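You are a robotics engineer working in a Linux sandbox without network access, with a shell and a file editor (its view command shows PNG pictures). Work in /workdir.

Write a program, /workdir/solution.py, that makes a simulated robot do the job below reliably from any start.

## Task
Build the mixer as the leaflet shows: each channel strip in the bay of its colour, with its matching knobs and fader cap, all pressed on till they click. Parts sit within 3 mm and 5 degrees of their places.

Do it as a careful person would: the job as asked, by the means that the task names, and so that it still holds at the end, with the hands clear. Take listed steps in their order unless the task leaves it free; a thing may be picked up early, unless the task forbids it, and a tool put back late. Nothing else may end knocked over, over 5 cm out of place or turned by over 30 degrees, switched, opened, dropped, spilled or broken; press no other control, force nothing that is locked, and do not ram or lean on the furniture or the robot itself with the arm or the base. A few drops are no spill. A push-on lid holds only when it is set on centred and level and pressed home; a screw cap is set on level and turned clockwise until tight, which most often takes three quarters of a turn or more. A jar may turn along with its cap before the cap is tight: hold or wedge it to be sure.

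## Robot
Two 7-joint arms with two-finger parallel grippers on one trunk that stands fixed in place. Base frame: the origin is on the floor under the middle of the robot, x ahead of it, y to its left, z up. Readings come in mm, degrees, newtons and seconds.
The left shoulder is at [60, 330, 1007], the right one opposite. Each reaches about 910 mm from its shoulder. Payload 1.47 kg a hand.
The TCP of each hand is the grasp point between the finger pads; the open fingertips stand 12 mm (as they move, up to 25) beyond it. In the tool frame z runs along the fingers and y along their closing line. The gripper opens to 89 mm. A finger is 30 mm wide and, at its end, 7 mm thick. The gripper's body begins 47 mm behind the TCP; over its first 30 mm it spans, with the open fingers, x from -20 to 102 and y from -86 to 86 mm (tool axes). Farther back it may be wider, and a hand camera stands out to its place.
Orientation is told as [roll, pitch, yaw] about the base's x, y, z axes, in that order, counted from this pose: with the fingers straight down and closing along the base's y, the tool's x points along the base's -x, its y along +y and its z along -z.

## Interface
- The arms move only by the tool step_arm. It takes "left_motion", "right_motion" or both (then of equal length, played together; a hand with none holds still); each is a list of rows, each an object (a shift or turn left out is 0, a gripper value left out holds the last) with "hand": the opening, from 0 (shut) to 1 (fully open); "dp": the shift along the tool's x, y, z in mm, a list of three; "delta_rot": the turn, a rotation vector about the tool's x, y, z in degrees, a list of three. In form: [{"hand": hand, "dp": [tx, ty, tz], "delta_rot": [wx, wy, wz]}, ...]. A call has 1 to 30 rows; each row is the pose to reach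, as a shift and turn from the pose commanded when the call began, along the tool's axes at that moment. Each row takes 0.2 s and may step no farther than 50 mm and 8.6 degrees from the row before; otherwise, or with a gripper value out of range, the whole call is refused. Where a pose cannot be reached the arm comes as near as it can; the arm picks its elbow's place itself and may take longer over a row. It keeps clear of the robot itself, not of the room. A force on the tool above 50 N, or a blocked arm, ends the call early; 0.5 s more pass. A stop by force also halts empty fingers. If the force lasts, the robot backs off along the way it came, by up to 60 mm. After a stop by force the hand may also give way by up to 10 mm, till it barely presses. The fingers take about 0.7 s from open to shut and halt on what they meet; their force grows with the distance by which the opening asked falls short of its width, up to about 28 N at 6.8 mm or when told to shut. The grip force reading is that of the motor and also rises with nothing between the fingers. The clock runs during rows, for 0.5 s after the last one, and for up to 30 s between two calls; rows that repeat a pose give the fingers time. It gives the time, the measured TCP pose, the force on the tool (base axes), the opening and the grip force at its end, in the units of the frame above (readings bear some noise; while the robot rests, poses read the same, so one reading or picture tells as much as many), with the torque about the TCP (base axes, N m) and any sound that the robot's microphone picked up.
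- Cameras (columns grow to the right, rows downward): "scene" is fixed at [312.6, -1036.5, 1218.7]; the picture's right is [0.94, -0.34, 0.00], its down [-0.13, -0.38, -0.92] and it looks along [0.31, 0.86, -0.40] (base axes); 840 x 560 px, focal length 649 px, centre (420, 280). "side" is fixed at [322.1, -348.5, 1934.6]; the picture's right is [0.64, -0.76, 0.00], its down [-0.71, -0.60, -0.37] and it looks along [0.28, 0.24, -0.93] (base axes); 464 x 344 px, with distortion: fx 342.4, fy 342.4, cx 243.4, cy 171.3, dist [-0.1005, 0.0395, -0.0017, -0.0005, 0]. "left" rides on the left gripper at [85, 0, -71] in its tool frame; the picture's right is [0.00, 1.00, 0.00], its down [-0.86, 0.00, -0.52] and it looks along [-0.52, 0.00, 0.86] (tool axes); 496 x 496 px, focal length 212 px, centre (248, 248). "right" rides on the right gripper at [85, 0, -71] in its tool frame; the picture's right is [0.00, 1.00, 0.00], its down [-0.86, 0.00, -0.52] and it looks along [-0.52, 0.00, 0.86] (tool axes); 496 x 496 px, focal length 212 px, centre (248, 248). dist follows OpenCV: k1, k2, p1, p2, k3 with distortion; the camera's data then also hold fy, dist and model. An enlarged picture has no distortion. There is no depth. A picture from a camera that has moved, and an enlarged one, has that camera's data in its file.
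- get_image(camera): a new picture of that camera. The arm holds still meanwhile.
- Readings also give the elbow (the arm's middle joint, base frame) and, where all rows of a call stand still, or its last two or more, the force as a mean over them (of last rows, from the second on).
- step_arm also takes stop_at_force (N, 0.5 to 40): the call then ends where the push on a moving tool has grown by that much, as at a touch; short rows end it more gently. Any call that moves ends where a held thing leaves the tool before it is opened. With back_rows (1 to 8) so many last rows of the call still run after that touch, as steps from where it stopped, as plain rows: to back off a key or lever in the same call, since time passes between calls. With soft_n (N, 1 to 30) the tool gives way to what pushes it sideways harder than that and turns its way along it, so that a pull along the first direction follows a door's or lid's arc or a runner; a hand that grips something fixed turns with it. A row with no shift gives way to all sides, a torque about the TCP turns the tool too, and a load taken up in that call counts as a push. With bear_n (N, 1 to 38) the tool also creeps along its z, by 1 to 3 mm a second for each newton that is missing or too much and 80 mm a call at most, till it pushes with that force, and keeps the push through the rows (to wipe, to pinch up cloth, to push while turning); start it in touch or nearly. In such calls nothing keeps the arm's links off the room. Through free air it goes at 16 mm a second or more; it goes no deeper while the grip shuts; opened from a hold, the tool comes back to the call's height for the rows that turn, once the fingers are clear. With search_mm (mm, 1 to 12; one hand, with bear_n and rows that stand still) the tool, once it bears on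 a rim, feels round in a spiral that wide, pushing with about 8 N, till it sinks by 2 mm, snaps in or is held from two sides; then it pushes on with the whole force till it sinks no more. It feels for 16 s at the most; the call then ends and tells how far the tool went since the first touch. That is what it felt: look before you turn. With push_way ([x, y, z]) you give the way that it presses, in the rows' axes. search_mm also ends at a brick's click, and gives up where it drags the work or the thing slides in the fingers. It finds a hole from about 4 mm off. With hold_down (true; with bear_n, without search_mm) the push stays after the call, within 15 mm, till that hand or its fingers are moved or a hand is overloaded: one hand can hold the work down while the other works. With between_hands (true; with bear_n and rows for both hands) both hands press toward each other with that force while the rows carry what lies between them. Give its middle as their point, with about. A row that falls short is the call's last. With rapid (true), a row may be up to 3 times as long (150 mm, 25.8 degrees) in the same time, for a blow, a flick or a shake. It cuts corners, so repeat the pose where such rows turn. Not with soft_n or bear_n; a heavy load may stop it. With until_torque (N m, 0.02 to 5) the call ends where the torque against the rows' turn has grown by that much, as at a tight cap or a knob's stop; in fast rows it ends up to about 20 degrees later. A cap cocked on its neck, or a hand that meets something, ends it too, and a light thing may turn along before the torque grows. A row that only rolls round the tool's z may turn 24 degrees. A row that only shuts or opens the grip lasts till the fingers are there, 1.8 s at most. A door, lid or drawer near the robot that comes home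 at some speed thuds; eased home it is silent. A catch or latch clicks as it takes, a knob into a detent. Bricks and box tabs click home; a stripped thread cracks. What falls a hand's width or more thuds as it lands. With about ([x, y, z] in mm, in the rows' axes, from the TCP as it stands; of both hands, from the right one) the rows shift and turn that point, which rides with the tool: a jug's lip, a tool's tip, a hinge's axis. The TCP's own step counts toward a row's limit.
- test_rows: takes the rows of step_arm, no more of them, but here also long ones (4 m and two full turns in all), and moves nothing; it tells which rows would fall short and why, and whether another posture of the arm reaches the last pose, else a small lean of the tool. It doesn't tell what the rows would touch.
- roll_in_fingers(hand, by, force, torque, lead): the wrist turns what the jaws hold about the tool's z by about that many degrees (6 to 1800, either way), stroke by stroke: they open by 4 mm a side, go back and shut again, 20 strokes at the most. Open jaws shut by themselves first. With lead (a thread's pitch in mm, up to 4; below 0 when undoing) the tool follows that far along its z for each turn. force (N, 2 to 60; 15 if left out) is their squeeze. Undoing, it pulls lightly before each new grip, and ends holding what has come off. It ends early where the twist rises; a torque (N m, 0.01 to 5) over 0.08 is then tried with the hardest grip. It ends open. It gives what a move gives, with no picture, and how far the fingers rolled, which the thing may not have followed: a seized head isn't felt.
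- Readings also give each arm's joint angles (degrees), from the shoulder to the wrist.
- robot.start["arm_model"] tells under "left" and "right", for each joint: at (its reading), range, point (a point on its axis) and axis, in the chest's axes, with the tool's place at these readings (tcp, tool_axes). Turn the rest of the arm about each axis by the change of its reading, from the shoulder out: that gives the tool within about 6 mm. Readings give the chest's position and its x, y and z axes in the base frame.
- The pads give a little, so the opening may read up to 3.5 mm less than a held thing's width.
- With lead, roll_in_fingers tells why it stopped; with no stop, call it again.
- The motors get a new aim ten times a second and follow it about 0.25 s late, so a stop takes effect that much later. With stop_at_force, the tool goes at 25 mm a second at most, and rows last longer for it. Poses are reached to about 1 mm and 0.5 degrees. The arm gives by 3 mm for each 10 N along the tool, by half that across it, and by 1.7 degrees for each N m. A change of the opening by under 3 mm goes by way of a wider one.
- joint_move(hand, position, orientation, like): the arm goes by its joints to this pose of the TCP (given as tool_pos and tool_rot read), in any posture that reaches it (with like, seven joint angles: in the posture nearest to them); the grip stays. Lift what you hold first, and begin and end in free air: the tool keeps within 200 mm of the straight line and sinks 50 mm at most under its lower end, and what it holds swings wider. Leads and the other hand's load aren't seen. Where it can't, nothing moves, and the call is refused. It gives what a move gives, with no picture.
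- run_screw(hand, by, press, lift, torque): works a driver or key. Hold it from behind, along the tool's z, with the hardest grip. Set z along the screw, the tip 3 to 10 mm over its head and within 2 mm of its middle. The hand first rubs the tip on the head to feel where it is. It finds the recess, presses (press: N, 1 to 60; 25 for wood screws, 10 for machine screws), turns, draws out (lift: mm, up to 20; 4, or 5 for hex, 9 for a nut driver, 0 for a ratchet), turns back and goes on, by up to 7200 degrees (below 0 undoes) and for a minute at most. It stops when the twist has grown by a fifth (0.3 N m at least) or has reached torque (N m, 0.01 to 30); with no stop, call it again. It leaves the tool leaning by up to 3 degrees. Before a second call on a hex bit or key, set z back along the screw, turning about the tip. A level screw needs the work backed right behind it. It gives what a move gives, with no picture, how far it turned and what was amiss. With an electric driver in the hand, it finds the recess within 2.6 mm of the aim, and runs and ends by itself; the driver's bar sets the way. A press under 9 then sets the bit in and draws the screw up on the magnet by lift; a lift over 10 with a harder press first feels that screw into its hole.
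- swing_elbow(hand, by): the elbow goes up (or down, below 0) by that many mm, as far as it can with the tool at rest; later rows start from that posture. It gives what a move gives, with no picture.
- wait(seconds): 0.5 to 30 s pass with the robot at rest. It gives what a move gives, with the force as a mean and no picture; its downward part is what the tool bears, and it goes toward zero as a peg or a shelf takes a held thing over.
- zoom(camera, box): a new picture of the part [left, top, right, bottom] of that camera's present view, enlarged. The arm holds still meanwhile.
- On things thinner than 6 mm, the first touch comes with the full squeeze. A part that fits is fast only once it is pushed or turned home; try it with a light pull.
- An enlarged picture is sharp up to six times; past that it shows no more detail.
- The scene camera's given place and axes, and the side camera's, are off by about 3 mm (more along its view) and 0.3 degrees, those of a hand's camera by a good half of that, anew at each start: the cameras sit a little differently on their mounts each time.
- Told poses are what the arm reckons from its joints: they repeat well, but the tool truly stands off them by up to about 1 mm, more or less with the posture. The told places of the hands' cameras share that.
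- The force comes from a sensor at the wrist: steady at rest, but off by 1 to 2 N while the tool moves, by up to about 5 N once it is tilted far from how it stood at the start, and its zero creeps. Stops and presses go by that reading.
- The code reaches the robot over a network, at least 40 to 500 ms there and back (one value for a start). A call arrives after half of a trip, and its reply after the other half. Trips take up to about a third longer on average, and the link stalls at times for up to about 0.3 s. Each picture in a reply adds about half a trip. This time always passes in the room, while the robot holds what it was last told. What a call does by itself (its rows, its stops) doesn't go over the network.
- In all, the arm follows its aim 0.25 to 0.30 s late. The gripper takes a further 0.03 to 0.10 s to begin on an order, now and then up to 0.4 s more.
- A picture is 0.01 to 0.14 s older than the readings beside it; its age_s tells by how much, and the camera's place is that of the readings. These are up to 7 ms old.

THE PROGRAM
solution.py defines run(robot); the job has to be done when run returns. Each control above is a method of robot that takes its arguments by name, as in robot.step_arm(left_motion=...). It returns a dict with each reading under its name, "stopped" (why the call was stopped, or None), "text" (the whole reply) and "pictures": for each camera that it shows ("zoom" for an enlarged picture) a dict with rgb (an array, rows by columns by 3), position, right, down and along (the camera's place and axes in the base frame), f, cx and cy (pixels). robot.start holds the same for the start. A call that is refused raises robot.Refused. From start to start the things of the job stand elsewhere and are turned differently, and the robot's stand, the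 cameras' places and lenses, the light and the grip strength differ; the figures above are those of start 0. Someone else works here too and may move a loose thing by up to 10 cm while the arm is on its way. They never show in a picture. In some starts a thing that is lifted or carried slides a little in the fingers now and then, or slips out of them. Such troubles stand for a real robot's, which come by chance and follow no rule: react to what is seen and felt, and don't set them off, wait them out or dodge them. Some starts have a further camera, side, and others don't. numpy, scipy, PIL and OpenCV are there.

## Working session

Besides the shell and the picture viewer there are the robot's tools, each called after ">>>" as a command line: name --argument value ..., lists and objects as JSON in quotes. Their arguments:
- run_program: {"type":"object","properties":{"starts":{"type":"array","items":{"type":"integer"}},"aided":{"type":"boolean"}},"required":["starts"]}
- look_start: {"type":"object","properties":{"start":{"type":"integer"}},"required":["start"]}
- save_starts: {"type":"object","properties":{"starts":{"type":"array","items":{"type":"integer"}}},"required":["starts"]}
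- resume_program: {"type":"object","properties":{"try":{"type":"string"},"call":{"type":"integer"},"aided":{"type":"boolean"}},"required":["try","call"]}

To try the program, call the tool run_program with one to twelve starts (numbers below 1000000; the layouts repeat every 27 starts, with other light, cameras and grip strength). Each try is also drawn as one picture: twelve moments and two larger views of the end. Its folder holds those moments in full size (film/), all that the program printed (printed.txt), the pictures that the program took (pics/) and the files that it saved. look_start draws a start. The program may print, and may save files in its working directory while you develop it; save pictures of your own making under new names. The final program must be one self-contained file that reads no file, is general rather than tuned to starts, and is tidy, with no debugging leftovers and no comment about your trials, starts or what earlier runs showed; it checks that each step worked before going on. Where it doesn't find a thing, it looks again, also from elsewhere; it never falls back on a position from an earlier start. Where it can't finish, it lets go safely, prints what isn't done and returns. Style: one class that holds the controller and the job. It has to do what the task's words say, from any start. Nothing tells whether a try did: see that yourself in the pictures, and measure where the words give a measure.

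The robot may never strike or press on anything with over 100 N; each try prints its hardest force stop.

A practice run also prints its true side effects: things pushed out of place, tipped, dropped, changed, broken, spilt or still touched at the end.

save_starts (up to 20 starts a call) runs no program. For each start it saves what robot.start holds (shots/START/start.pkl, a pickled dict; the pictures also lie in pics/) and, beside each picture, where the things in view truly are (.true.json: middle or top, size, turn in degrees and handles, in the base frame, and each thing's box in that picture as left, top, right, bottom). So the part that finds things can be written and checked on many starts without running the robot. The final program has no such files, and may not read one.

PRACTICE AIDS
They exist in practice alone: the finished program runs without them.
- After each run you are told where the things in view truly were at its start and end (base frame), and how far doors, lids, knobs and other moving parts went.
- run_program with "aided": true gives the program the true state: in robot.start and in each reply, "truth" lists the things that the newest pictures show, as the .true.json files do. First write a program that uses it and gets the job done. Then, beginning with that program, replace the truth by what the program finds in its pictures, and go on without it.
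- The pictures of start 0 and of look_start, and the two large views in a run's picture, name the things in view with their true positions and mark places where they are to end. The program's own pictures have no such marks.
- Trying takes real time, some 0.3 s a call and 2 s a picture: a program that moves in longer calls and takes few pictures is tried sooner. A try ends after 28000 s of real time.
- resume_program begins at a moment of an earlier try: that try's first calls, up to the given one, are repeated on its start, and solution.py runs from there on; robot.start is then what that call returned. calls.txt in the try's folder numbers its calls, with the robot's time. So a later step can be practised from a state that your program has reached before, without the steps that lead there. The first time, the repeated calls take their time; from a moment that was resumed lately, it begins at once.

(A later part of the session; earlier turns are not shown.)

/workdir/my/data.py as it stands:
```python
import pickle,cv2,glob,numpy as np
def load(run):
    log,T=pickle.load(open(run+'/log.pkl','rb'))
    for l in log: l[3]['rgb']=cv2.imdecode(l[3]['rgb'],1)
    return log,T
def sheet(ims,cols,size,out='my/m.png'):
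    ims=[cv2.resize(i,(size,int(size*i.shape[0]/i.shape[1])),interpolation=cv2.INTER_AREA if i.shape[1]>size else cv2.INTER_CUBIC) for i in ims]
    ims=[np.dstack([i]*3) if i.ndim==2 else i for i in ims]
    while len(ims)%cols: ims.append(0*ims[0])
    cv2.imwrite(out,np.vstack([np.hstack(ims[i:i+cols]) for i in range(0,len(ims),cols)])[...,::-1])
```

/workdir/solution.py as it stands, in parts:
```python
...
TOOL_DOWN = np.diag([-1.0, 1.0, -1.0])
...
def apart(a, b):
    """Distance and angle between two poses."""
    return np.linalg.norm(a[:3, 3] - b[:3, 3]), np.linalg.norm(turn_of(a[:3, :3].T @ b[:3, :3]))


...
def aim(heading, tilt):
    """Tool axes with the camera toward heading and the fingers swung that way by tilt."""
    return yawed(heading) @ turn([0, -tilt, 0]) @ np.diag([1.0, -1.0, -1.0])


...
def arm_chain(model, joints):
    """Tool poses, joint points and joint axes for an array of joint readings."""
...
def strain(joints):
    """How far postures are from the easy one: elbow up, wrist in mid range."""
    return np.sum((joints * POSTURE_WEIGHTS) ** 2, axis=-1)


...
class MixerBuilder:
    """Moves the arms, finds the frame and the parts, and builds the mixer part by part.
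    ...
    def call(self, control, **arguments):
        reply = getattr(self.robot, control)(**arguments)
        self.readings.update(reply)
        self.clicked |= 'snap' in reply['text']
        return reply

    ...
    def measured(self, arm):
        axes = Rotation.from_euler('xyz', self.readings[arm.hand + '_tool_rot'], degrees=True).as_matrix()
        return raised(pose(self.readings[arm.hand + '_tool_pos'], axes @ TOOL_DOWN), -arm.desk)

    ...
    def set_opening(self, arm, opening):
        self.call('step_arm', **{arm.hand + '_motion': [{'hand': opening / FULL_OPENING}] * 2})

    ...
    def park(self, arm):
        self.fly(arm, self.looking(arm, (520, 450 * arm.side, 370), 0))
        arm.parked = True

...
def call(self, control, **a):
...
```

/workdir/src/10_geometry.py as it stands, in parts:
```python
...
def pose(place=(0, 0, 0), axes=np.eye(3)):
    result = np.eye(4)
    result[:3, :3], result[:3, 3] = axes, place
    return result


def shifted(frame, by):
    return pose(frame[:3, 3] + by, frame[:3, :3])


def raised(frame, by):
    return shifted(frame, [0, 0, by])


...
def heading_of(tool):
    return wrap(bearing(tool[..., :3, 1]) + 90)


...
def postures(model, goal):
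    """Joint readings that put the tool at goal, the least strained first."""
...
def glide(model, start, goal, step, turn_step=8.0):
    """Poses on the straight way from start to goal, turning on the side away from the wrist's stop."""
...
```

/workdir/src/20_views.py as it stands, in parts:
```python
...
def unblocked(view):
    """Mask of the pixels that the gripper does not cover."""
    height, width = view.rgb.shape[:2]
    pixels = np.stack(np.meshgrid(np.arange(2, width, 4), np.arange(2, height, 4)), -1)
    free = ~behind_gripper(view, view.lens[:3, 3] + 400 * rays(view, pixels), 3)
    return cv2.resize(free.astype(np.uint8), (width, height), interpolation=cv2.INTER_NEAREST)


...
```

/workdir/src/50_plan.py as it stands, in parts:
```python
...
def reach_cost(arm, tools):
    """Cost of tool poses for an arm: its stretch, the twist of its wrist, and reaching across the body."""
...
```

```bash
cd /workdir && ls runs | tail -3 && tail -n +23 runs/013_start0/printed.txt | cut -c1-170 | sed 's/  */ /g' | head -130
```

```text
011_start94
012_start0
013_start0
[162] PLAN green strip t 250.3 left [628.7 142.7 24.4] h-1 t38 open 53 sw 0 -> SEAT h-0 t38 cost 1.8
[168] fit pick_up q0.88 s38 d [-0.1 0.8 -0.3] [0.1 0.4 0. ] at [628.7 143.5 24.1]
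[176] fit measure_held q0.79 s24 d [ 0.1 -1.1 -0. ] [ 0.1 0. -0.4] at [739.9 -52.5 82.1]
[176] fit measure_held q0.80 s24 d [-1.1 -0.9 1.5] [ 0.5 -20.1 -0.5] at [739.9 -52.3 82.1]
[176] fit sight q0.87 s51 d [0.5 0.8 0.3] [0. 0. 0.1] at [732.9 -50.9 41.2]
[184] step_arm stopped in row 14 (left hand): TOUCH | heard: snap F [-0.7, -0.2, 1.1] w 18.4
[184] move press err [ 0.1 -0.1 9.4] F [-0.7, -0.2, 1.1]
[185] PLAN yellow strip t 292.4 left [652.5 477.1 20.5] h137 t27 open 53 sw 0 -> SEAT h0 t30 cost 2.5
[191] fit pick_up q0.92 s41 d [-1.4 0.7 -0.5] [-0.3 0. -0. ] at [651.1 477.8 20.1]
[200] fit measure_held q0.85 s28 d [ 0.3 -1.2 -0.2] [-0.1 -0.1 -0.1] at [741. -10. 81.3]
[200] fit measure_held q0.85 s28 d [-0.7 -1.2 1.6] [ -0.3 -20.1 0.2] at [741. -10.1 81.3]
[200] fit sight q0.81 s48 d [ 0. 0.1 -0.1] [ 0. -0. -0.1] at [733. -50.8 41.1]
[208] step_arm stopped in row 14 (left hand): TOUCH | heard: snap F [-0.1, -0.2, 1.0] w 18.4
[208] move press err [ 0.2 -0.6 9.8] F [-0.1, -0.2, 1.0]
[209] PLAN red strip t 336.5 left [630.5 205.8 24.5] h-1 t30 open 53 sw 0 -> SEAT h-0 t30 cost 1.6
[213] fit pick_up q0.88 s38 d [ 0. 0.5 -0.3] [-0.1 0.3 -0. ] at [630.5 206.3 24.3]
[221] fit measure_held q0.85 s28 d [-0.2 -1.4 -0.5] [ 0. -0.2 -0.3] at [740.3 32.1 81.1]
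[221] fit measure_held q0.86 s28 d [-1.2 -1.4 1.2] [ 0.2 -20.4 -0.3] at [740.3 32.1 81.1]
[221] fit sight q0.83 s48 d [-0.2 -0.9 -0.3] [-0. -0. 0.1] at [732.8 -51.6 40.8]
[229] step_arm stopped in row 13 (left hand): TOUCH | heard: snap F [-0.6, 0.0, 1.0] w 18.4
[229] move press err [ 0.2 -0.8 10.1] F [-0.6, 0.0, 1.0]
[230] PLAN white strip t 372.6 left [631.8 269.2 24.6] h-1 t45 open 53 sw 0 -> SEAT h0 t45 cost 2.8
[234] fit pick_up q0.90 s35 d [ 0.1 0.1 -0.3] [0.1 0. 0. ] at [631.8 269.4 24.3]
[246] fit measure_held q0.84 s26 d [ 0.2 -1.4 0.5] [-0.1 -0.1 -0.1] at [ 740.8 -136.8 82.1]
[246] fit measure_held q0.84 s26 d [-1.2 -1.4 1.9] [ -0.4 -20.1 -0. ] at [ 740.8 -136.8 82.1]
[246] fit sight q0.77 s39 d [0.3 1.7 0.3] [ 0. 0. -0.4] at [733.2 -49.9 41.1]
[254] step_arm stopped in row 14 (left hand): TOUCH | heard: snap F [-0.7, 0.1, 0.7] w 18.4
[254] move press err [-0.1 -0.6 9.1] F [-0.7, 0.1, 0.7]
[255] PLAN blue strip t 415.8 left [633.4 332.3 24.3] h-1 t45 open 53 sw 0 -> SEAT h-0 t45 cost 0.4
[262] fit pick_up q0.91 s35 d [ 0.1 0.3 -0.5] [ 0. -0.4 0. ] at [633.5 332.6 23.9]
[272] fit measure_held q0.83 s25 d [ 0.5 -1.2 -0.2] [ 0.1 0.1 -0.3] at [741.1 -93.1 82.1]
[272] fit measure_held q0.83 s25 d [-0.8 -1.2 1.2] [ -0. -19.7 -0.2] at [741.3 -93.1 82.1]
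[272] fit sight q0.72 s34 d [ 0. -0.4 -0.1] [0. 0. 0.1] at [733.2 -50.3 41. ]
[280] step_arm stopped in row 14 (left hand): TOUCH | heard: snap F [-0.7, -0.2, 0.7] w 18.4
[280] move press err [ 0.1 -0.7 9.2] F [-0.7, -0.2, 0.7]
[281] PLAN red rear knob t 462.6 left [606.5 -63.8 8.2] h28 t38 open 28 sw 0 -> SEAT h-15 t38 cost 1.2
[286] fit pick_up q0.82 s26 d [0.8 1.3 0.1] [ 0.2 -0.1 0.2] at [607.3 -62.5 8.3]
[295] fit measure_held q0.82 s21 d [-0. -1.3 -1.3] [-0.2 -0.1 0.6] at [798.9 74.4 81.8]
[295] fit measure_held q0.82 s21 d [-1.2 -0.9 0.3] [ -5.6 -19.5 0.5] at [798.9 74.4 81.8]
[295] fit sight q0.79 s15 d [-0.2 -1.1 -0.2] [-0. -0. 0.3] at [733. -51.4 40.8]
[297] move press_on err [ 0.1 -0.3 0.1] F [-0.2, -0.2, -0.3]
[298] move press_on err [ 0.1 -0.1 0.3] F [-0.3, -0.2, -0.1]
[299] step_arm stopped in row 12 (left hand): TOUCH | heard: snap F [-0.1, -0.3, 0.4] w 15.2
[299] move press err [0.4 0.5 5.6] F [-0.1, -0.3, 0.4]
[301] PLAN yellow rear knob t 498.4 right [ 684.4 -324.5 16.4] h78 t38 open 28 sw 0 -> SEAT h15 t38 cost 1.2
[308] fit pick_up q0.19 s-13 d [ 3.3 -1.6 -0. ] [ 0. 0.1 -0.1] at [ 687.7 -326.1 16.4]
yellow rear knob: the part is no longer where it was
[315] inspect yellow [ 684.4 -324.5 16.4] q [0.1, 0.74] cap [ 717.9 -325.8 32.5] [175.3 65.3 -5.5]
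[315] PLAN yellow rear knob t 525.2 right [ 759.7 -466.2 8. ] h32 t30 open 28 sw 0 -> [ 685.2 -461.7 8. ] cost 6.4
[319] fit pick_up q0.91 s33 d [-0.3 -0.2 0.1] [-0.1 0.1 -0.1] at [ 759.4 -466.5 8.2]
[328] step_arm stopped in row 8 (right hand): TOUCH | F [-0.2, -0.1, 0.8] w 15.2
[328] move lower err [ 0.2 -0.1 2.5] F [-0.2, -0.1, 0.8]
[337] inspect yellow [ 685.2 -461.7 16.5] q [0.95, 0.46] knob [ 686.3 -463.5 16.5] [-0.1 0.1 47.8]
[337] PLAN yellow rear knob t 562.0 right [ 686.3 -463.5 16.5] h63 t38 open 28 sw 0 -> SEAT h15 t38 cost 1.1
[341] fit pick_up q0.85 s28 d [-0.1 -0.3 0.1] [ 0.3 0.1 -0. ] at [ 686.2 -463.8 16.6]
[350] fit measure_held q0.67 s13 d [ 1.9 -1.7 1.7] [ 0.1 -0.1 -0.9] at [800.5 -53.1 84. ]
[350] fit measure_held q0.63 s11 d [ 0.6 -1.7 1.7] [ 5.6 -19.9 -0.6] at [800.3 -52.8 82.4]
[350] fit sight q0.72 s27 d [-0.5 -0.5 0.2] [ 0. -0. -0.2] at [732.5 -51.9 41. ]
[352] move press_on err [-0.7 0.3 0.2] F [-0.2, -0.2, 0.1]
[353] move press_on err [0.4 0. 0.5] F [-0.3, -0.4, 0.0]
[354] step_arm stopped in row 11 (right hand): TOUCH | heard: snap F [1.1, -0.8, 0.7] w 15.2
[354] move press err [ 0.6 -0.4 8.7] F [1.1, -0.8, 0.7]
[356] PLAN green rear knob t 595.9 right [ 586.4 -450.4 16.5] h-32 t38 open 28 sw 0 -> SEAT h15 t38 cost 1.0
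[361] fit pick_up q0.88 s30 d [ 0.2 -0.3 0.1] [ 0.1 0.2 -0.3] at [ 586.6 -450.7 16.6]
[369] fit measure_held q0.77 s18 d [-0.7 -2. 0.2] [ 0.1 -0.1 -0.4] at [797.4 -95.7 83. ]
[369] fit measure_held q0.76 s18 d [-2.1 -2.4 -0.3] [ 5.3 -20.2 -0.8] at [797.1 -95.7 80.9]
[369] fit sight q0.73 s24 d [-0. 0.3 -0. ] [ 0. -0. -0.1] at [732.5 -51.6 41. ]
[371] move press_on err [0.2 0.5 0.3] F [-0.1, -0.3, -0.1]
[372] move press_on err [0.2 0.6 0. ] F [0.0, -0.3, -0.1]
[373] step_arm stopped in row 12 (right hand): TOUCH | heard: snap F [1.1, 0.1, 1.0] w 15.2
[373] move press err [0.6 0. 6.8] F [1.1, 0.1, 1.0]
[375] PLAN blue rear knob t 631.5 right [ 580.5 -221.1 8.4] h-100 t45 open 28 sw 0 -> SEAT h30 t45 cost 2.1
[382] fit pick_up q0.82 s24 d [ 0.6 -0.1 0.2] [0. 0.5 0.2] at [ 581.2 -221.2 8.6]
[394] fit measure_held q0.69 s12 d [-0.8 -2.3 0.5] [ 0.1 -0. 0. ] at [ 797.3 -138.1 84. ]
[394] fit measure_held q0.64 s11 d [-1.8 -3.1 0.3] [ 10.3 -19.3 0.5] at [ 797.5 -138.1 82.3]
[394] fit sight q0.79 s24 d [ 0.1 -0. 0.2] [-0. 0. 0.] at [732.5 -51.6 41.2]
[396] move press_on err [0.2 0.2 0.2] F [-0.2, -0.4, -0.1]
[397] move press_on err [ 0.1 0. -0. ] F [-0.1, -0.3, -0.2]
[398] step_arm stopped in row 12 (right hand): TOUCH | heard: snap F [0.5, -0.5, 1.1] w 15.2
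[398] move press err [ 0.8 -0.1 7. ] F [0.5, -0.5, 1.1]
[400] PLAN white rear knob t 677.9 right [ 509.7 -274.3 8.5] h-58 t30 open 28 sw 0 -> SEAT h-0 t30 cost 0.8
[405] fit pick_up q0.79 s25 d [ 0.7 0.1 -0.1] [-0.2 0.3 0.3] at [ 510.4 -274.3 8.5]
[413] fit measure_held q0.63 s12 d [-1.3 -1.7 -1.7] [-0.1 -0.2 -0. ] at [ 796.4 -179.1 82. ]
[413] fit measure_held q0.71 s14 d [-7.2 -1.6 -5.4] [-0.5 0.6 -0.3] at [ 791.4 -179.1 76.5]
[413] fit sight q0.88 s16 d [ 0.2 0.2 -0.4] [ 0. -0. -0.2] at [732.7 -51.4 40.8]
[415] move press_on err [ 0.1 0.2 -0.5] F [0.1, -0.3, -0.1]
[416] move press_on err [ 0.4 0.3 -0.2] F [-0.1, -0.2, 0.2]
[417] step_arm | heard: snap F [0.4, 0.2, 5.2] w 16.0
[417] move press err [ 0.4 -0.1 4.7] F [0.4, 0.2, 5.2]
[419] PLAN red front knob t 714.8 right [ 503.4 -517.6 8.5] h-91 t45 open 28 sw 0 -> SEAT h75 t45 cost 1.7
[424] fit pick_up q0.90 s28 d [ 0.5 -0.5 0.1] [0. 0.5 0. ] at [ 503.9 -518.1 8.5]
[430] REFUSED joint_move it found no way there; nothing moved
[431] REFUSED joint_move it found no way there; nothing moved
[432] REFUSED joint_move it found no way there; nothing moved
[432] REFUSED joint_move it found no way there; nothing moved
[433] REFUSED joint_move it found no way there; nothing moved
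[434] REFUSED joint_move it found no way there; nothing moved
[436] step_arm | right hand out of reach, approached as far as the arm can: row 1 (row 1: the arm is stretched; short by 12.0 mm and 4.0 degrees) F [-0.3, -0.3, -0.2]
red front knob: the right arm did not get there
[437] REFUSED joint_move it found no way there; nothing moved
[438] REFUSED joint_move it found no way there; nothing moved
[438] REFUSED joint_move it found no way there; nothing moved
[439] REFUSED joint_move it found no way there; nothing moved
[440] step_arm | right hand out of reach, approached as far as the arm can: row 3 (row 3: joint 7 at its end (1 is at the shoulder); short by 6.0 mm and 4.0 degrees) 
[440] move swing err [ 6. -0.2 -0.5] F [-0.1, 0.0, -0.3]
[441] step_arm | right hand out of reach, approached as far as the arm can: row 1 (row 1: joint 7 at its end (1 is at the shoulder); short by 4.0 mm and 1.0 degrees) 
[441] move lower err [ 5.3 0.3 57.2] F [-0.1, 0.2, -0.3]
 while getting clear: something is in the way
 while getting clear: the right arm did not get there
[443] step_arm | right hand out of reach, approached as far as the arm can: row 1 (row 1: joint 7 at its end (1 is at the shoulder); short by 16.0 mm and 5.0 degrees)
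 while getting clear: the right arm did not get there
[457] REFUSED joint_move it found no way there; nothing moved
[460] inspect red [ 503.9 -518.1 8.5] q [0.11, 0.16] None
[471] step_arm | right hand out of reach, approached as far as the arm can: row 1 (row 1: the arm is stretched; short by 38.0 mm and 1.0 degrees) F [-0.5, 0.2, 0.0] w
Giving up: the right arm did not get there
Not done: red front knob, yellow front knob, green front knob, blue front knob, white front knob, red fader cap, yellow fader cap, green fader cap, blue fader cap, white 
[479] END INCOMPLETE t 811.4 pics 82
```

```bash
cd /workdir && cat >> my/lib.py <<'E'
def dev(run):
    D=pickle.load(open(glob.glob(f'/workdir/runs/{run}*')[-1]+'/dev.pkl','rb')) if not os.path.isdir(run) else pickle.load(open(run+'/dev.pkl','rb'))
    return Record(**D)
def vw(D,i):
    v=D.views[i]
    if v.free is None: v.rgb=cv2.imdecode(v.rgb,1); v.free=unblocked(v)
    return v
def plan_at(D,n): return pickle.loads([p for k,p in D.plans if k<=n][-1])
E
cat > my/t6.py <<'E'
from lib import *
D=dev('013'); F,seats,loose,seat,pl=plan_at(D,419); arm=pl.arm
T0=pl.part.pose@pl.grip.tool; T1=shifted(pl.goal,(0,-42,28))@pl.grip.tool
for T in glide(arm,raised(T0,80),raised(T1,20),80,30):
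    q=postures(arm,T); print(T[:3,3],round(heading_of(T)),reach_cost(arm,T[None]),q[:3].round().tolist())
E
python my/t6.py; sed -n 426,450p runs/013_start0/calls.txt | tr '\n' ';'
```

```text
[ 540.17 -440.49  114.39] -67 [0.] [[3.0, 30.0, 12.0, 112.0, 111.0, -55.0, -49.0], [2.0, 7.0, -2.0, 134.0, -70.0, 44.0, 122.0], [2.0, 7.0, -2.0, 134.0, -70.0, 44.0, 122.0]]
[ 576.81 -369.67  116.41] -43 [0.] [[12.0, 25.0, 8.0, 119.0, 101.0, -43.0, -52.0], [4.0, 7.0, -2.0, 134.0, -83.0, 31.0, 117.0], [4.0, 7.0, -2.0, 134.0, -83.0, 31.0, 117.0]]
[ 613.46 -298.86  118.43] -20 [0.] [[22.0, 21.0, 1.0, 125.0, 85.0, -29.0, -52.0], [22.0, 21.0, 1.0, 125.0, 85.0, -29.0, -52.0], [69.0, 28.0, -53.0, 135.0, 52.0, -11.0, -8.0]]
[ 650.1  -228.04  120.46] 4 [0.] [[24.0, 19.0, -9.0, 133.0, 21.0, -17.0, -10.0], [24.0, 19.0, -9.0, 133.0, 21.0, -17.0, -10.0], [24.0, 19.0, -9.0, 133.0, 21.0, -17.0, -10.0]]
[ 686.74 -157.22  122.48] 27 [0.] [[-15.0, 29.0, 27.0, 120.0, -21.0, -9.0, -1.0], [-15.0, 29.0, 27.0, 120.0, -22.0, -9.0, -1.0], [-15.0, 29.0, 27.0, 120.0, -22.0, -9.0, -1.0]]
[723.39 -86.41 124.51] 51 [0.] [[4.0, 35.0, 17.0, 98.0, 55.0, 19.0, -85.0], [4.0, 35.0, 17.0, 98.0, 55.0, 19.0, -85.0], [4.0, 35.0, 17.0, 98.0, 55.0, 19.0, -85.0]]
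[760.03 -15.59 126.53] 75 [0.43] [[8.0, 52.0, 13.0, 66.0, 40.0, 46.0, -85.0], [8.0, 52.0, 13.0, 66.0, 40.0, 46.0, -85.0], [8.0, 52.0, 13.0, 66.0, 40.0, 46.0, -85.0]]
426 728.7 s step_arm;427 730.3 s step_arm;428 732.3 s step_arm;429 734.1 s step_arm;430 735.6 s joint_move;431 737.1 s joint_move;432 739.3 s step_arm;433 741.7 s step_arm;434 743.8 s step_arm;435 745.9 s step_arm;436 747.0 s step_arm;437 749.0 s step_arm;438 750.9 s step_arm;439 753.2 s step_arm;440 755.1 s step_arm;441 756.2 s step_arm;442 757.7 s step_arm;443 759.0 s step_arm;444 760.6 s step_arm;445 762.0 s step_arm;446 763.5 s step_arm;447 765.1 s step_arm;448 766.6 s step_arm;449 768.2 s step_arm;450 769.7 s step_arm;
```

```bash
cd /workdir && cat > my/x1.py <<'E'

def run(robot):
    np.set_printoptions(suppress=True, precision=0, linewidth=170)
    b=MixerBuilder(robot); b.clutter[:]=0; arm=b.arms[1]; rng=np.random.default_rng(1)
    def jm(T,k=0):
        q=postures(arm,T)
        if not len(q): print('no ik'); return
        q=q[k]; q0=np.array(b.readings['right_joint angles'])
        ang=Rotation.from_matrix(T[:3,:3]@TOOL_DOWN).as_euler('xyz',degrees=True)
        try:
            r=b.call('joint_move',hand='right',position=raised(T,760)[:3,3].tolist(),orientation=ang.tolist(),like=q.tolist())
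            print('ok ',T[:3,3],round(heading_of(T)),q,np.array(r['right_joint angles'])-q,r['t'],np.round(apart(b.measured(arm),T),1)); arm.commanded=T
        except robot.Refused as e:
            tools=arm_chain(arm,np.linspace(q0,q,30))[0]; st=np.linspace(tools[0,:3,3],tools[-1,:3,3],30)
            print('REF',T[:3,3],round(heading_of(T)),q0,q,np.linalg.norm(tools[:,:3,3]-st,axis=1).max().round(),(tools[:,2,3].min()-st[:,2].min()).round(),e)
    b.park(b.arms[0]); b.park(arm); b.set_opening(arm,15)
    A=pose((503,-511,112),aim(-91,45)); Z=pose((760,-16,126),aim(75,45))
    W=glide(arm,A,Z,80,22); jm(A)
    for T in W: jm(T)
    for T in (A,W[3],Z,W[1],W[4],A,Z): jm(T)
    for i in range(30):
        while True:
            T=pose((rng.uniform(500,900),rng.uniform(-600,100),rng.uniform(130,170)),aim(rng.uniform(-130,130),rng.choice([-15,30,38,45,55,60])))
            if reach_cost(arm,T[None])[0]<4: break
        jm(T)
E
cat src/*.py my/x1.py > solution.py
```

```text
(no output)
```

>>> run_program --starts '[0]' --aided true

```text
start 0: the program ran to its end; ended at 169 s after 51 calls; force stops 0; side effects: none; picture: runs/014_start0/film.png
truly, at the start (base frame, mm): channel strip middle [629.0, 207.0, 793.0], turned -91.0 degrees; mixer knob middle [503.0, -516.0, 768.0], turned 104.0 degrees; mixer knob middle [606.0, -62.0, 768.0], turned -47.0 degrees; fader cap middle [662.0, -409.0, 774.0], turned 37.0 degrees; channel strip middle [652.0, 479.0, 789.0], turned 47.0 degrees; mixer knob middle [684.0, -323.0, 776.0], turned -26.0 degrees; mixer knob middle [759.0, -465.0, 768.0], turned 16.0 degrees; fader cap middle [665.0, -629.0, 766.0], turned -114.0 degrees; channel strip middle [628.0, 144.0, 793.0], turned -91.0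 degrees; mixer knob middle [586.0, -449.0, 776.0], turned -137.0 degrees; mixer knob middle [529.0, -95.0, 768.0], turned -107.0 degrees; fader cap middle [611.0, -399.0, 774.0], turned 25.0 degrees; channel strip middle [632.0, 333.0, 793.0], turned -91.0 degrees; mixer knob middle [535.0, -445.0, 768.0], turned -86.0 degrees; mixer knob middle [580.0, -219.0, 768.0], turned 140.0 degrees; fader cap middle [658.0, -257.0, 774.0], turned -122.0 degrees
truly, at the end (base frame, mm): channel strip middle [629.0, 207.0, 793.0], turned -91.0 degrees; mixer knob middle [503.0, -516.0, 768.0], turned 104.0 degrees; mixer knob middle [606.0, -62.0, 768.0], turned -47.0 degrees; fader cap middle [662.0, -409.0, 774.0], turned 37.0 degrees; channel strip middle [652.0, 479.0, 789.0], turned 47.0 degrees; mixer knob middle [684.0, -323.0, 776.0], turned -26.0 degrees; mixer knob middle [759.0, -465.0, 768.0], turned 16.0 degrees; fader cap middle [665.0, -629.0, 766.0], turned -114.0 degrees; channel strip middle [628.0, 144.0, 793.0], turned -91.0 degrees; mixer knob middle [586.0, -449.0, 776.0], turned -137.0 degrees; mixer knob middle [529.0, -95.0, 768.0], turned -107.0 degrees; fader cap middle [611.0, -399.0, 774.0], turned 25.0 degrees; channel strip middle [632.0, 333.0, 793.0], turned -91.0 degrees; mixer knob middle [535.0, -445.0, 768.0], turned -86.0 degrees; mixer knob middle [580.0, -219.0, 768.0], turned 140.0 degrees; fader cap middle [658.0, -257.0, 774.0], turned -122.0 degrees

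ok  [ 689. -408.  130.] 38 [-21.  49. -12.  87. -92. -60.  53.] [-1. -0.  2.  0. -1.  1. -0.] 91.5 [0. 0.]
ok  [868. -21. 165.] 42 [ 12.  64.  15.  50.  31.  19. -54.] [ 0. -0. -0.  0.  0. -0. -0.] 95.0 [0. 0.]
ok  [598. -62. 138.] 86 [ 12.  22.   8. 105.  35.  46. -91.] [-1. -0.  1.  0. -1. -1.  1.] 97.2 [0. 0.]
ok  [ 668. -526.  155.] -31 [-12.  20.  -5. 112. -16.  20.  28.] [ 0. -0. -0. -0.  0.  0. -0.] 100.5 [1. 0.]
ok  [ 668. -135.  148.] 22 [ 11.  19.   8. 120.  10.   3. -15.] [ 1. -0. -1.  0. -0. -0.  0.] 102.5 [1. 0.]
ok  [ 791. -344.  148.] -34 [  9.  59.  15.  61.  92. -50. -76.] [-1. -0.  1.  1. -1. -0.  1.] 105.2 [1. 0.]
ok  [ 544. -458.  141.] -48 [ 11.  19.   1. 136.  80. -47. -31.] [-0. -0.  0.  0. -0. -0.  0.] 107.8 [1. 0.]
ok  [ 804. -182.  167.] 49 [ -1.  43.  11.  74.  30.  39. -64.] [ 1. -0. -2.  0.  1.  0. -1.] 110.5 [0. 0.]
ok  [ 531. -258.  139.] -95 [ 32.  23.  -7. 105. -35.  81. 135.] [ 2.  0. -2. -0.  1. -0. -1.] 115.4 [1. 0.]
ok  [702. -50. 142.] 70 [   6.   35.   11.   94.   71.   40. -110.] [-3.  0.  3.  0. -1. -1. -0.] 121.2 [0. 0.]
ok  [560.  75. 146.] -53 [ 60.  49. -10.  64. -36.  83. 114.] [-0.  0.  0. -0. -0.  0. -0.] 126.6 [0. 0.]
ok  [593. -11. 146.] 123 [  12.   41.   10.   75.   31.   77. -114.] [-1. -0.  2.  0. -1. -0.  0.] 132.0 [0. 0.]
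ok  [ 644. -151.  145.] -31 [ 30.  45.  14.  87. 100. -60. -59.] [ 1. -0. -1. -0.  1.  0. -0.] 135.7 [0. 0.]
ok  [ 507. -254.  169.] -56 [ 27.  -2.   1. 134. -56.  58. 119.] [ 0. -0. -0.  0.  0. -0. -0.] 140.2 [0. 0.]
ok  [742. -36. 155.] -36 [ 44.  50. -13.  70. -60.  56. 107.] [ 1.  0. -1. -0.  1. -0.  0.] 142.5 [1. 0.]
ok  [ 511. -287.  145.] -6 [ 22.   2.  -0. 164.  33. -43. -10.] [ 5. -0. -5.  0. -1. -0.  0.] 145.8 [1. 0.]
ok  [ 551. -444.  152.] -29 [  7.   9.  -2. 150.  47. -39. -18.] [-0.  0.  0.  0. -0. -0.  0.] 147.9 [0. 0.]
ok  [742.   3. 159.] 26 [ 25.  39.   1.  99.  -1. -13.   0.] [-0. -0.  2.  0.  6. -0. -6.] 150.7 [1. 0.]
ok  [716. -58. 151.] 29 [ 13.  36.   5. 112. -19. -27.   8.] [ 0. -0. -0.  0.  0. -0. -0.] 152.2 [1. 0.]
ok  [ 514. -469.  157.] 18 [ -39.   12.   -5.  130. -105.  -41.   57.] [ 2.  0. -2.  0.  1. -0. -1.] 155.8 [1. 0.]
ok  [ 577. -224.  148.] 119 [  -5.   25.    7.   96.   24.   76. -127.] [-2. -0.  2.  1. -1. -1.  1.] 161.2 [1. 0.]
ok  [ 509. -517.  144.] -106 [  6.  21.  -6. 115. -56.  78. 136.] [ 3.  0. -3.  0.  1. -1. -0.] 167.3 [0. 0.]
ok  [ 740. -418.  141.] -55 [ 10.  33. -12.  95. -54.  38.  96.] [-1.  0.  1. -0. -0.  1.  0.] 169.2 [0. 0.]
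```

```bash
cd /workdir && cat $(ls -d runs/01[4-9]*|tail -1)/printed.txt | sed 's/\.//g; s/  */ /g' | cut -c1-170
```

```text
ok [ 503 -511 112] -91 [ -2 10 -3 129 -59 55 127] [-3 0 3 -0 -0 1 0] 151 [1 0]
ok [ 535 -449 114] -70 [ 1 31 12 111 112 -57 -49] [-1 0 2 0 -1 -1 1] 204 [0 0]
ok [ 567 -387 116] -50 [ 10 26 9 118 104 -47 -52] [-1 0 1 -0 0 -1 -0] 217 [0 0]
ok [ 599 -325 117] -29 [ 18 22 5 123 92 -35 -53] [ 0 0 -0 0 -0 -0 0] 229 [1 0]
ok [ 632 -264 119] -8 [ 36 20 -16 131 58 -19 -31] [ 1 0 -1 0 -1 -0 2] 246 [0 0]
ok [ 664 -202 121] 13 [ 10 21 1 130 -3 -16 1] [ 0 0 -0 0 2 0 -2] 269 [0 0]
ok [ 696 -140 122] 34 [-22 34 37 117 -17 -6 -13] [ 0 -0 -1 -0 -4 0 4] 286 [0 0]
ok [728 -78 124] 54 [ 4 36 16 95 53 22 -85] [-1 0 1 0 -1 -0 0] 310 [1 0]
ok [760 -16 126] 75 [ 8 53 13 66 41 46 -86] [-2 0 3 0 -3 -1 1] 326 [0 0]
ok [ 503 -511 112] -91 [ -2 10 -3 129 -59 55 127] [ 2 -0 -2 0 -0 -0 0] 378 [0 0]
ok [ 632 -264 119] -8 [ 36 20 -16 131 58 -19 -31] [ 1 0 -1 0 -0 0 1] 419 [1 0]
ok [760 -16 126] 75 [ 8 53 13 66 41 46 -86] [ 0 0 -0 -0 -0 0 0] 442 [1 0]
ok [ 567 -387 116] -50 [ 10 26 9 118 104 -47 -52] [ 0 -0 -0 0 -0 0 -0] 471 [0 0]
ok [ 664 -202 121] 13 [ 10 21 1 130 -3 -16 1] [-2 0 3 -0 5 0 -6] 502 [1 0]
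ok [ 503 -511 112] -91 [ -2 10 -3 129 -59 55 127] [ 2 0 -2 0 0 -0 -0] 537 [0 0]
ok [760 -16 126] 75 [ 8 53 13 66 41 46 -86] [-1 0 2 0 -1 -0 0] 589 [1 0]
ok [669 -21 146] 13 [ 33 28 -6 101 -13 23 26] [-0 0 0 -0 0 0 -1] 621 [1 0]
ok [511 -73 152] -44 [ 48 13 -4 116 -45 58 114] [ 1 -0 -1 0 0 -0 -0] 648 [0 0]
ok [ 621 -283 135] -25 [ 27 26 0 125 77 -42 -36] [ 1 -0 -1 0 0 0 -0] 689 [0 0]
ok [ 581 -416 160] -57 [ 1 4 -2 128 -55 38 98] [ 5 -0 -5 0 0 -0 0] 725 [0 0]
ok [ 611 -488 169] 4 [-20 8 3 125 28 22 -45] [ 1 -0 -0 -0 -0 0 0] 763 [1 0]
ok [ 516 -230 148] -114 [ 31 25 -7 96 -22 89 144] [ 2 0 -2 -0 1 -0 -1] 810 [0 0]
ok [773 -49 138] 79 [ 3 55 14 62 52 54 -99] [-1 1 2 -0 -2 -0 1] 868 [1 0]
ok [ 689 -408 130] 38 [-21 49 -12 87 -92 -60 53] [-1 -0 2 0 -1 1 -0] 915 [0 0]
ok [868 -21 165] 42 [ 12 64 15 50 31 19 -54] [ 0 -0 -0 0 0 -0 -0] 950 [0 0]
ok [598 -62 138] 86 [ 12 22 8 105 35 46 -91] [-1 -0 1 0 -1 -1 1] 972 [0 0]
ok [ 668 -526 155] -31 [-12 20 -5 112 -16 20 28] [ 0 -0 -0 -0 0 0 -0] 1005 [1 0]
ok [ 668 -135 148] 22 [ 11 19 8 120 10 3 -15] [ 1 -0 -1 0 -0 -0 0] 1025 [1 0]
ok [ 791 -344 148] -34 [ 9 59 15 61 92 -50 -76] [-1 -0 1 1 -1 -0 1] 1052 [1 0]
ok [ 544 -458 141] -48 [ 11 19 1 136 80 -47 -31] [-0 -0 0 0 -0 -0 0] 1078 [1 0]
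ok [ 804 -182 167] 49 [ -1 43 11 74 30 39 -64] [ 1 -0 -2 0 1 0 -1] 1105 [0 0]
ok [ 531 -258 139] -95 [ 32 23 -7 105 -35 81 135] [ 2 0 -2 -0 1 -0 -1] 1154 [1 0]
ok [702 -50 142] 70 [ 6 35 11 94 71 40 -110] [-3 0 3 0 -1 -1 -0] 1212 [0 0]
ok [560 75 146] -53 [ 60 49 -10 64 -36 83 114] [-0 0 0 -0 -0 0 -0] 1266 [0 0]
ok [593 -11 146] 123 [ 12 41 10 75 31 77 -114] [-1 -0 2 0 -1 -0 0] 1320 [0 0]
ok [ 644 -151 145] -31 [ 30 45 14 87 100 -60 -59] [ 1 -0 -1 -0 1 0 -0] 1357 [0 0]
ok [ 507 -254 169] -56 [ 27 -2 1 134 -56 58 119] [ 0 -0 -0 0 0 -0 -0] 1402 [0 0]
ok [742 -36 155] -36 [ 44 50 -13 70 -60 56 107] [ 1 0 -1 -0 1 -0 0] 1425 [1 0]
ok [ 511 -287 145] -6 [ 22 2 -0 164 33 -43 -10] [ 5 -0 -5 0 -1 -0 0] 1458 [1 0]
ok [ 551 -444 152] -29 [ 7 9 -2 150 47 -39 -18] [-0 0 0 0 -0 -0 0] 1479 [0 0]
ok [742 3 159] 26 [ 25 39 1 99 -1 -13 0] [-0 -0 2 0 6 -0 -6] 1507 [1 0]
ok [716 -58 151] 29 [ 13 36 5 112 -19 -27 8] [ 0 -0 -0 0 0 -0 -0] 1522 [1 0]
ok [ 514 -469 157] 18 [ -39 12 -5 130 -105 -41 57] [ 2 0 -2 0 1 -0 -1] 1558 [1 0]
ok [ 577 -224 148] 119 [ -5 25 7 96 24 76 -127] [-2 -0 2 1 -1 -1 1] 1612 [1 0]
ok [ 509 -517 144] -106 [ 6 21 -6 115 -56 78 136] [ 3 0 -3 0 1 -1 -0] 1673 [0 0]
ok [ 740 -418 141] -55 [ 10 33 -12 95 -54 38 96] [-1 0 1 -0 -0 1 0] 1692 [0 0]
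```

```bash
cd /workdir && cat > my/x1.py <<'E'

def run(robot):
    np.set_printoptions(suppress=True, precision=0, linewidth=170)
    s=robot.start
    for h in('left','right'): print(h,s[h+'_tool_pos'],s[h+'_tool_rot'],s[h+'_joint angles'],s[h+'_elbow'])
    q=s['right_joint angles']; p=np.array(s['right_tool_pos']); r=s['right_tool_rot']
    for d in([0,0,10],[10,0,0],[0,30,0],[0,0,60]):
        for like in(q,None):
            try:
                a=robot.joint_move(hand='right',position=(p+d).tolist(),orientation=r,**({'like':like} if like else {})); print(d,'ok',a['right_joint angles'])
            except robot.Refused as e: print(d,e)
E
cat src/*.py my/x1.py > solution.py; cat > my/t6.py <<'E'
from lib import *
D=dev('013'); F,seats,loose,seat,pl=plan_at(D,419); arm=pl.arm
print(arm.commanded[:3,3], [(p.kind,p.colour,p.pose[:3,3].round()) for p in loose])
for v in D.views[-8:]: print(v.n,v.tool[:3,3],heading_of(v.tool).round(),np.degrees(np.arcsin(v.tool[2,0])).round())
print(D.arms[1].held, D.arms[1].plan.goal)
E
python my/t6.py
```

```text
[ 797.55 -134.25  104.13] [('cap', 'red', array([ 662., -411.,   15.])), ('knob', 'red', array([ 503., -518.,    8.])), ('cap', 'yellow', array([ 666., -630.,    7.])), ('cap', 'green', array([ 611., -401.,   15.])), ('knob', 'green', array([530., -97.,   8.])), ('knob', 'blue', array([ 536., -447.,    8.])), ('cap', 'blue', array([ 658., -259.,   15.])), ('knob', 'white', array([ 683., -585.,    9.])), ('cap', 'white', array([ 546., -563.,    7.])), ('cap', 'yellow', array([ 718., -326.,   32.]))]
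382 [ 581.6  -214.7    67.28] -100.0 45.0
394 [ 793.   -138.5   107.38] 30.0 45.0
405 [ 508.8  -272.9    68.08] -58.0 30.0
413 [ 795.9  -177.4   108.48] -0.0 30.0
424 [ 503.8  -511.3    67.38] -91.0 45.0
453 [ 445.5  -386.3   129.28] -23.0 31.0
460 [ 367.8  -570.7   128.58] -23.0 31.0
466 [ 560.3  -535.3   194.78] -0.0 31.0
[[  0.18   0.68   0.71 -12.78]
 [  0.96  -0.26   0.    -0.  ]
 [  0.19   0.68  -0.71  21.11]
 [  0.     0.     0.     1.  ]] [[  1.     0.01   0.   761.66]
 [ -0.01   1.     0.    32.43]
 [ -0.    -0.     1.    54.61]
 [  0.     0.     0.     1.  ]]
```

>>> resume_program --try "013_start0" --call 431 --aided true

```text
start 0: the program ran to its end; ended at 746 s after 8 calls; force stops 0; side effects: knob red is still touched; picture: runs/015_start0/film.png
truly, at the start (base frame, mm): channel strip middle [629.0, 207.0, 793.0], turned -91.0 degrees; mixer knob middle [503.0, -516.0, 768.0], turned 104.0 degrees; mixer knob middle [606.0, -62.0, 768.0], turned -47.0 degrees; fader cap middle [662.0, -409.0, 774.0], turned 37.0 degrees; channel strip middle [652.0, 479.0, 789.0], turned 47.0 degrees; mixer knob middle [684.0, -323.0, 776.0], turned -26.0 degrees; mixer knob middle [759.0, -465.0, 768.0], turned 16.0 degrees; fader cap middle [665.0, -629.0, 766.0], turned -114.0 degrees; channel strip middle [628.0, 144.0, 793.0], turned -91.0 degrees; mixer knob middle [586.0, -449.0, 776.0], turned -137.0 degrees; mixer knob middle [529.0, -95.0, 768.0], turned -107.0 degrees; fader cap middle [611.0, -399.0, 774.0], turned 25.0 degrees; channel strip middle [632.0, 333.0, 793.0], turned -91.0 degrees; mixer knob middle [535.0, -445.0, 768.0], turned -86.0 degrees; mixer knob middle [580.0, -219.0, 768.0], turned 140.0 degrees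; fader cap middle [658.0, -257.0, 774.0], turned -122.0 degrees
truly, at the end (base frame, mm): channel strip middle [740.0, 34.0, 793.0], turned -90.0 degrees; mixer knob middle [600.0, -337.0, 903.0], turned 164.0 degrees; mixer knob middle [798.0, 34.0, 815.0], turned -88.0 degrees; fader cap middle [662.0, -409.0, 774.0], turned 37.0 degrees; channel strip middle [740.0, -8.0, 793.0], turned -90.0 degrees; mixer knob middle [686.0, -374.0, 776.0], turned -32.0 degrees; mixer knob middle [798.0, -8.0, 815.0], turned -92.0 degrees; fader cap middle [665.0, -629.0, 766.0], turned -114.0 degrees; channel strip middle [740.0, -50.0, 793.0], turned -90.0 degrees; mixer knob middle [798.0, -50.0, 815.0], turned -92.0 degrees; mixer knob middle [529.0, -95.0, 768.0], turned -107.0 degrees; fader cap middle [611.0, -399.0, 774.0], turned 25.0 degrees; channel strip middle [740.0, -92.0, 793.0], turned -90.0 degrees; mixer knob middle [535.0, -445.0, 768.0], turned -86.0 degrees; mixer knob middle [798.0, -92.0, 815.0], turned -88.0 degrees; fader cap middle [658.0, -257.0, 774.0], turned -122.0 degrees
left [483.3, 449.4, 1025.8] [-0.2, 31.1, 179.7] [-13.6, -27.3, -4.8, 144.7, 13.0, 33.5, -27.6] [-26.1, 313.9, 1291.0]
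right [595.9, -334.5, 866.7] [0.8, 45.2, 148.5] [3.6, 9.7, -0.6, 131.9, -92.0, 24.3, 118.2] [160.9, -324.0, 1287.2]
[0, 0, 10] ok [3.5, 8.3, -0.5, 132.2, -89.5, 24.3, 115.5]
[0, 0, 10] ok [3.5, 8.4, -0.5, 132.1, -89.5, 24.3, 115.6]
[10, 0, 0] ok [3.6, 11.2, -0.6, 129.9, -91.0, 24.3, 117.2]
[10, 0, 0] ok [3.5, 11.2, -0.6, 130.0, -91.0, 24.3, 117.2]
[0, 30, 0] ok [6.1, 10.2, 1.5, 131.3, -88.3, 27.6, 118.0]
[0, 30, 0] ok [6.1, 10.2, 1.5, 131.3, -88.3, 27.5, 118.0]
[0, 0, 60] ok [3.2, 1.7, 0.1, 133.1, -77.1, 25.3, 102.0]
[0, 0, 60] ok [3.3, 1.7, 0.1, 133.0, -77.1, 25.3, 102.1]
```

```bash
cd /workdir
cat > my/x1.py <<'E'

def run(robot):
    import pickle
    np.set_printoptions(suppress=True, precision=0, linewidth=170)
    arm=Record(joints=np.array(J),limits=np.array(LIM),points=np.array(PTS),axes=np.array(AX),tool=np.array(TOOL))
    q0=np.array(robot.start['right_joint angles']); p0=robot.start['right_tool_pos']; r0=robot.start['right_tool_rot']
    A=pose((503,-511,107),aim(-91,45)); Z=pose((760,-16,107),aim(75,45))
    for T in glide(arm,A,Z,80,22)[2:]:
        Q=postures(arm,T); Q=Q[np.unique((Q/25).round(),axis=0,return_index=True)[1]]
        for q in [*Q[np.argsort(strain(Q))][:3],None]:
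            ang=Rotation.from_matrix(T[:3,:3]@TOOL_DOWN).as_euler('xyz',degrees=True); info=''
            if q is not None:
                tools=arm_chain(arm,np.linspace(q0,q,30))[0]; st=np.linspace(tools[0,:3,3],tools[-1,:3,3],30)
                info=(q,round(np.linalg.norm(tools[:,:3,3]-st,axis=1).max()),round(tools[:,2,3].min()-st[:,2].min()))
            try:
                r=robot.joint_move(hand='right',position=raised(T,760)[:3,3].tolist(),orientation=ang.tolist(),**({} if q is None else {'like':q.tolist()}))
                print('ok ',round(heading_of(T)),info,np.array(r['right_joint angles']))
                robot.joint_move(hand='right',position=p0,orientation=r0,like=q0.tolist())
            except robot.Refused as e: print('REF',round(heading_of(T)),info)
E
python - <<'E'
import sys; sys.path.insert(0,'my')
from lib import *
a=dev('013').arms[1]
open('my/x1.py','a').write(f"J={a.joints.tolist()}\nLIM={a.limits.tolist()}\nPTS={a.points.tolist()}\nAX={a.axes.tolist()}\nTOOL={a.tool.tolist()}\n")
E
cat src/*.py my/x1.py > solution.py
```

```text
(no output)
```

>>> resume_program --try "013_start0" --call 431 --aided true

```text
start 0: the program ran to its end; ended at 766 s after 29 calls; force stops 0; side effects: knob red is still touched; picture: runs/016_start0/film.png
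truly, at the start (base frame, mm): channel strip middle [629.0, 207.0, 793.0], turned -91.0 degrees; mixer knob middle [503.0, -516.0, 768.0], turned 104.0 degrees; mixer knob middle [606.0, -62.0, 768.0], turned -47.0 degrees; fader cap middle [662.0, -409.0, 774.0], turned 37.0 degrees; channel strip middle [652.0, 479.0, 789.0], turned 47.0 degrees; mixer knob middle [684.0, -323.0, 776.0], turned -26.0 degrees; mixer knob middle [759.0, -465.0, 768.0], turned 16.0 degrees; fader cap middle [665.0, -629.0, 766.0], turned -114.0 degrees; channel strip middle [628.0, 144.0, 793.0], turned -91.0 degrees; mixer knob middle [586.0, -449.0, 776.0], turned -137.0 degrees; mixer knob middle [529.0, -95.0, 768.0], turned -107.0 degrees; fader cap middle [611.0, -399.0, 774.0], turned 25.0 degrees; channel strip middle [632.0, 333.0, 793.0], turned -91.0 degrees; mixer knob middle [535.0, -445.0, 768.0], turned -86.0 degrees; mixer knob middle [580.0, -219.0, 768.0], turned 140.0 degrees; fader cap middle [658.0, -257.0, 774.0], turned -122.0 degrees
truly, at the end (base frame, mm): channel strip middle [740.0, 34.0, 793.0], turned -90.0 degrees; mixer knob middle [599.0, -337.0, 843.0], turned 164.0 degrees; mixer knob middle [798.0, 34.0, 815.0], turned -88.0 degrees; fader cap middle [662.0, -409.0, 774.0], turned 37.0 degrees; channel strip middle [740.0, -8.0, 793.0], turned -90.0 degrees; mixer knob middle [686.0, -374.0, 776.0], turned -32.0 degrees; mixer knob middle [798.0, -8.0, 815.0], turned -92.0 degrees; fader cap middle [665.0, -629.0, 766.0], turned -114.0 degrees; channel strip middle [740.0, -50.0, 793.0], turned -90.0 degrees; mixer knob middle [798.0, -50.0, 815.0], turned -92.0 degrees; mixer knob middle [529.0, -95.0, 768.0], turned -107.0 degrees; fader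 cap middle [611.0, -399.0, 774.0], turned 25.0 degrees; channel strip middle [740.0, -92.0, 793.0], turned -90.0 degrees; mixer knob middle [535.0, -445.0, 768.0], turned -86.0 degrees; mixer knob middle [798.0, -92.0, 815.0], turned -88.0 degrees; fader cap middle [658.0, -257.0, 774.0], turned -122.0 degrees
REF -29 (array([ 19.,  24.,   4., 124.,  89., -34., -49.]), 154, -11)
ok  -29 (array([  4.,  10.,  -1., 131., -95.,  22., 118.]), 0, 0) [  3.  10.  -1. 131. -96.  21. 119.]
REF -29 (array([ 76.,  35., -62., 138.,  46.,  -7.,   9.]), 114, -91)
ok  -29  [  3.  10.  -1. 131. -95.  22. 119.]
REF -8 (array([ 33.,  21., -14., 132.,  51., -21., -25.]), 100, -23)
ok  -8 (array([  -2.,   16.,    6.,  123., -111.,   10.,  118.]), 6, 0) [  -3.   16.    7.  123. -111.   10.  118.]
REF -8 (array([ 67.,  34., -51., 119., 119.,  -0., -82.]), 59, -36)
ok  -8  [ -12.   16.   16.  123. -110.   12.  116.]
REF 13 (array([ 10.,  23.,   1., 130.,  -2., -18.,   1.]), 64, -29)
REF 13 (array([  40.,   26.,  -22.,  112.,  118.,    2., -106.]), 47, -8)
ok  13 (array([ -19.,   27.,   25.,  112., -118.,    2.,  104.]), 14, -7) [ -21.   27.   27.  112. -118.    3.  103.]
ok  13  [ -22.   28.   29.  112. -115.    3.  100.]
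REF 34 (array([-20.,  36.,  34., 116., -21.,  -8.,  -9.]), 58, -42)
REF 34 (array([-19.,  35.,  37., 117.,  -1.,  -8., -28.]), 64, -38)
REF 34 (array([ 10.,  29.,  11., 107.,  83.,   6., -97.]), 39, -6)
ok  34  [  -0.   39.    6.   90. -120.  -21.   98.]
REF 54 (array([  3.,  38.,  18.,  95.,  54.,  20., -87.]), 14, -14)
REF 54 (array([-12.,  43.,  36.,  97.,  29.,  13., -72.]), 38, -29)
REF 54 (array([  16.,   67.,  -27.,   42., -109.,  -56.,  103.]), 120, 0)
REF 54 
REF 75 (array([  8.,  54.,  14.,  66.,  41.,  44., -87.]), 58, -27)
REF 75
```

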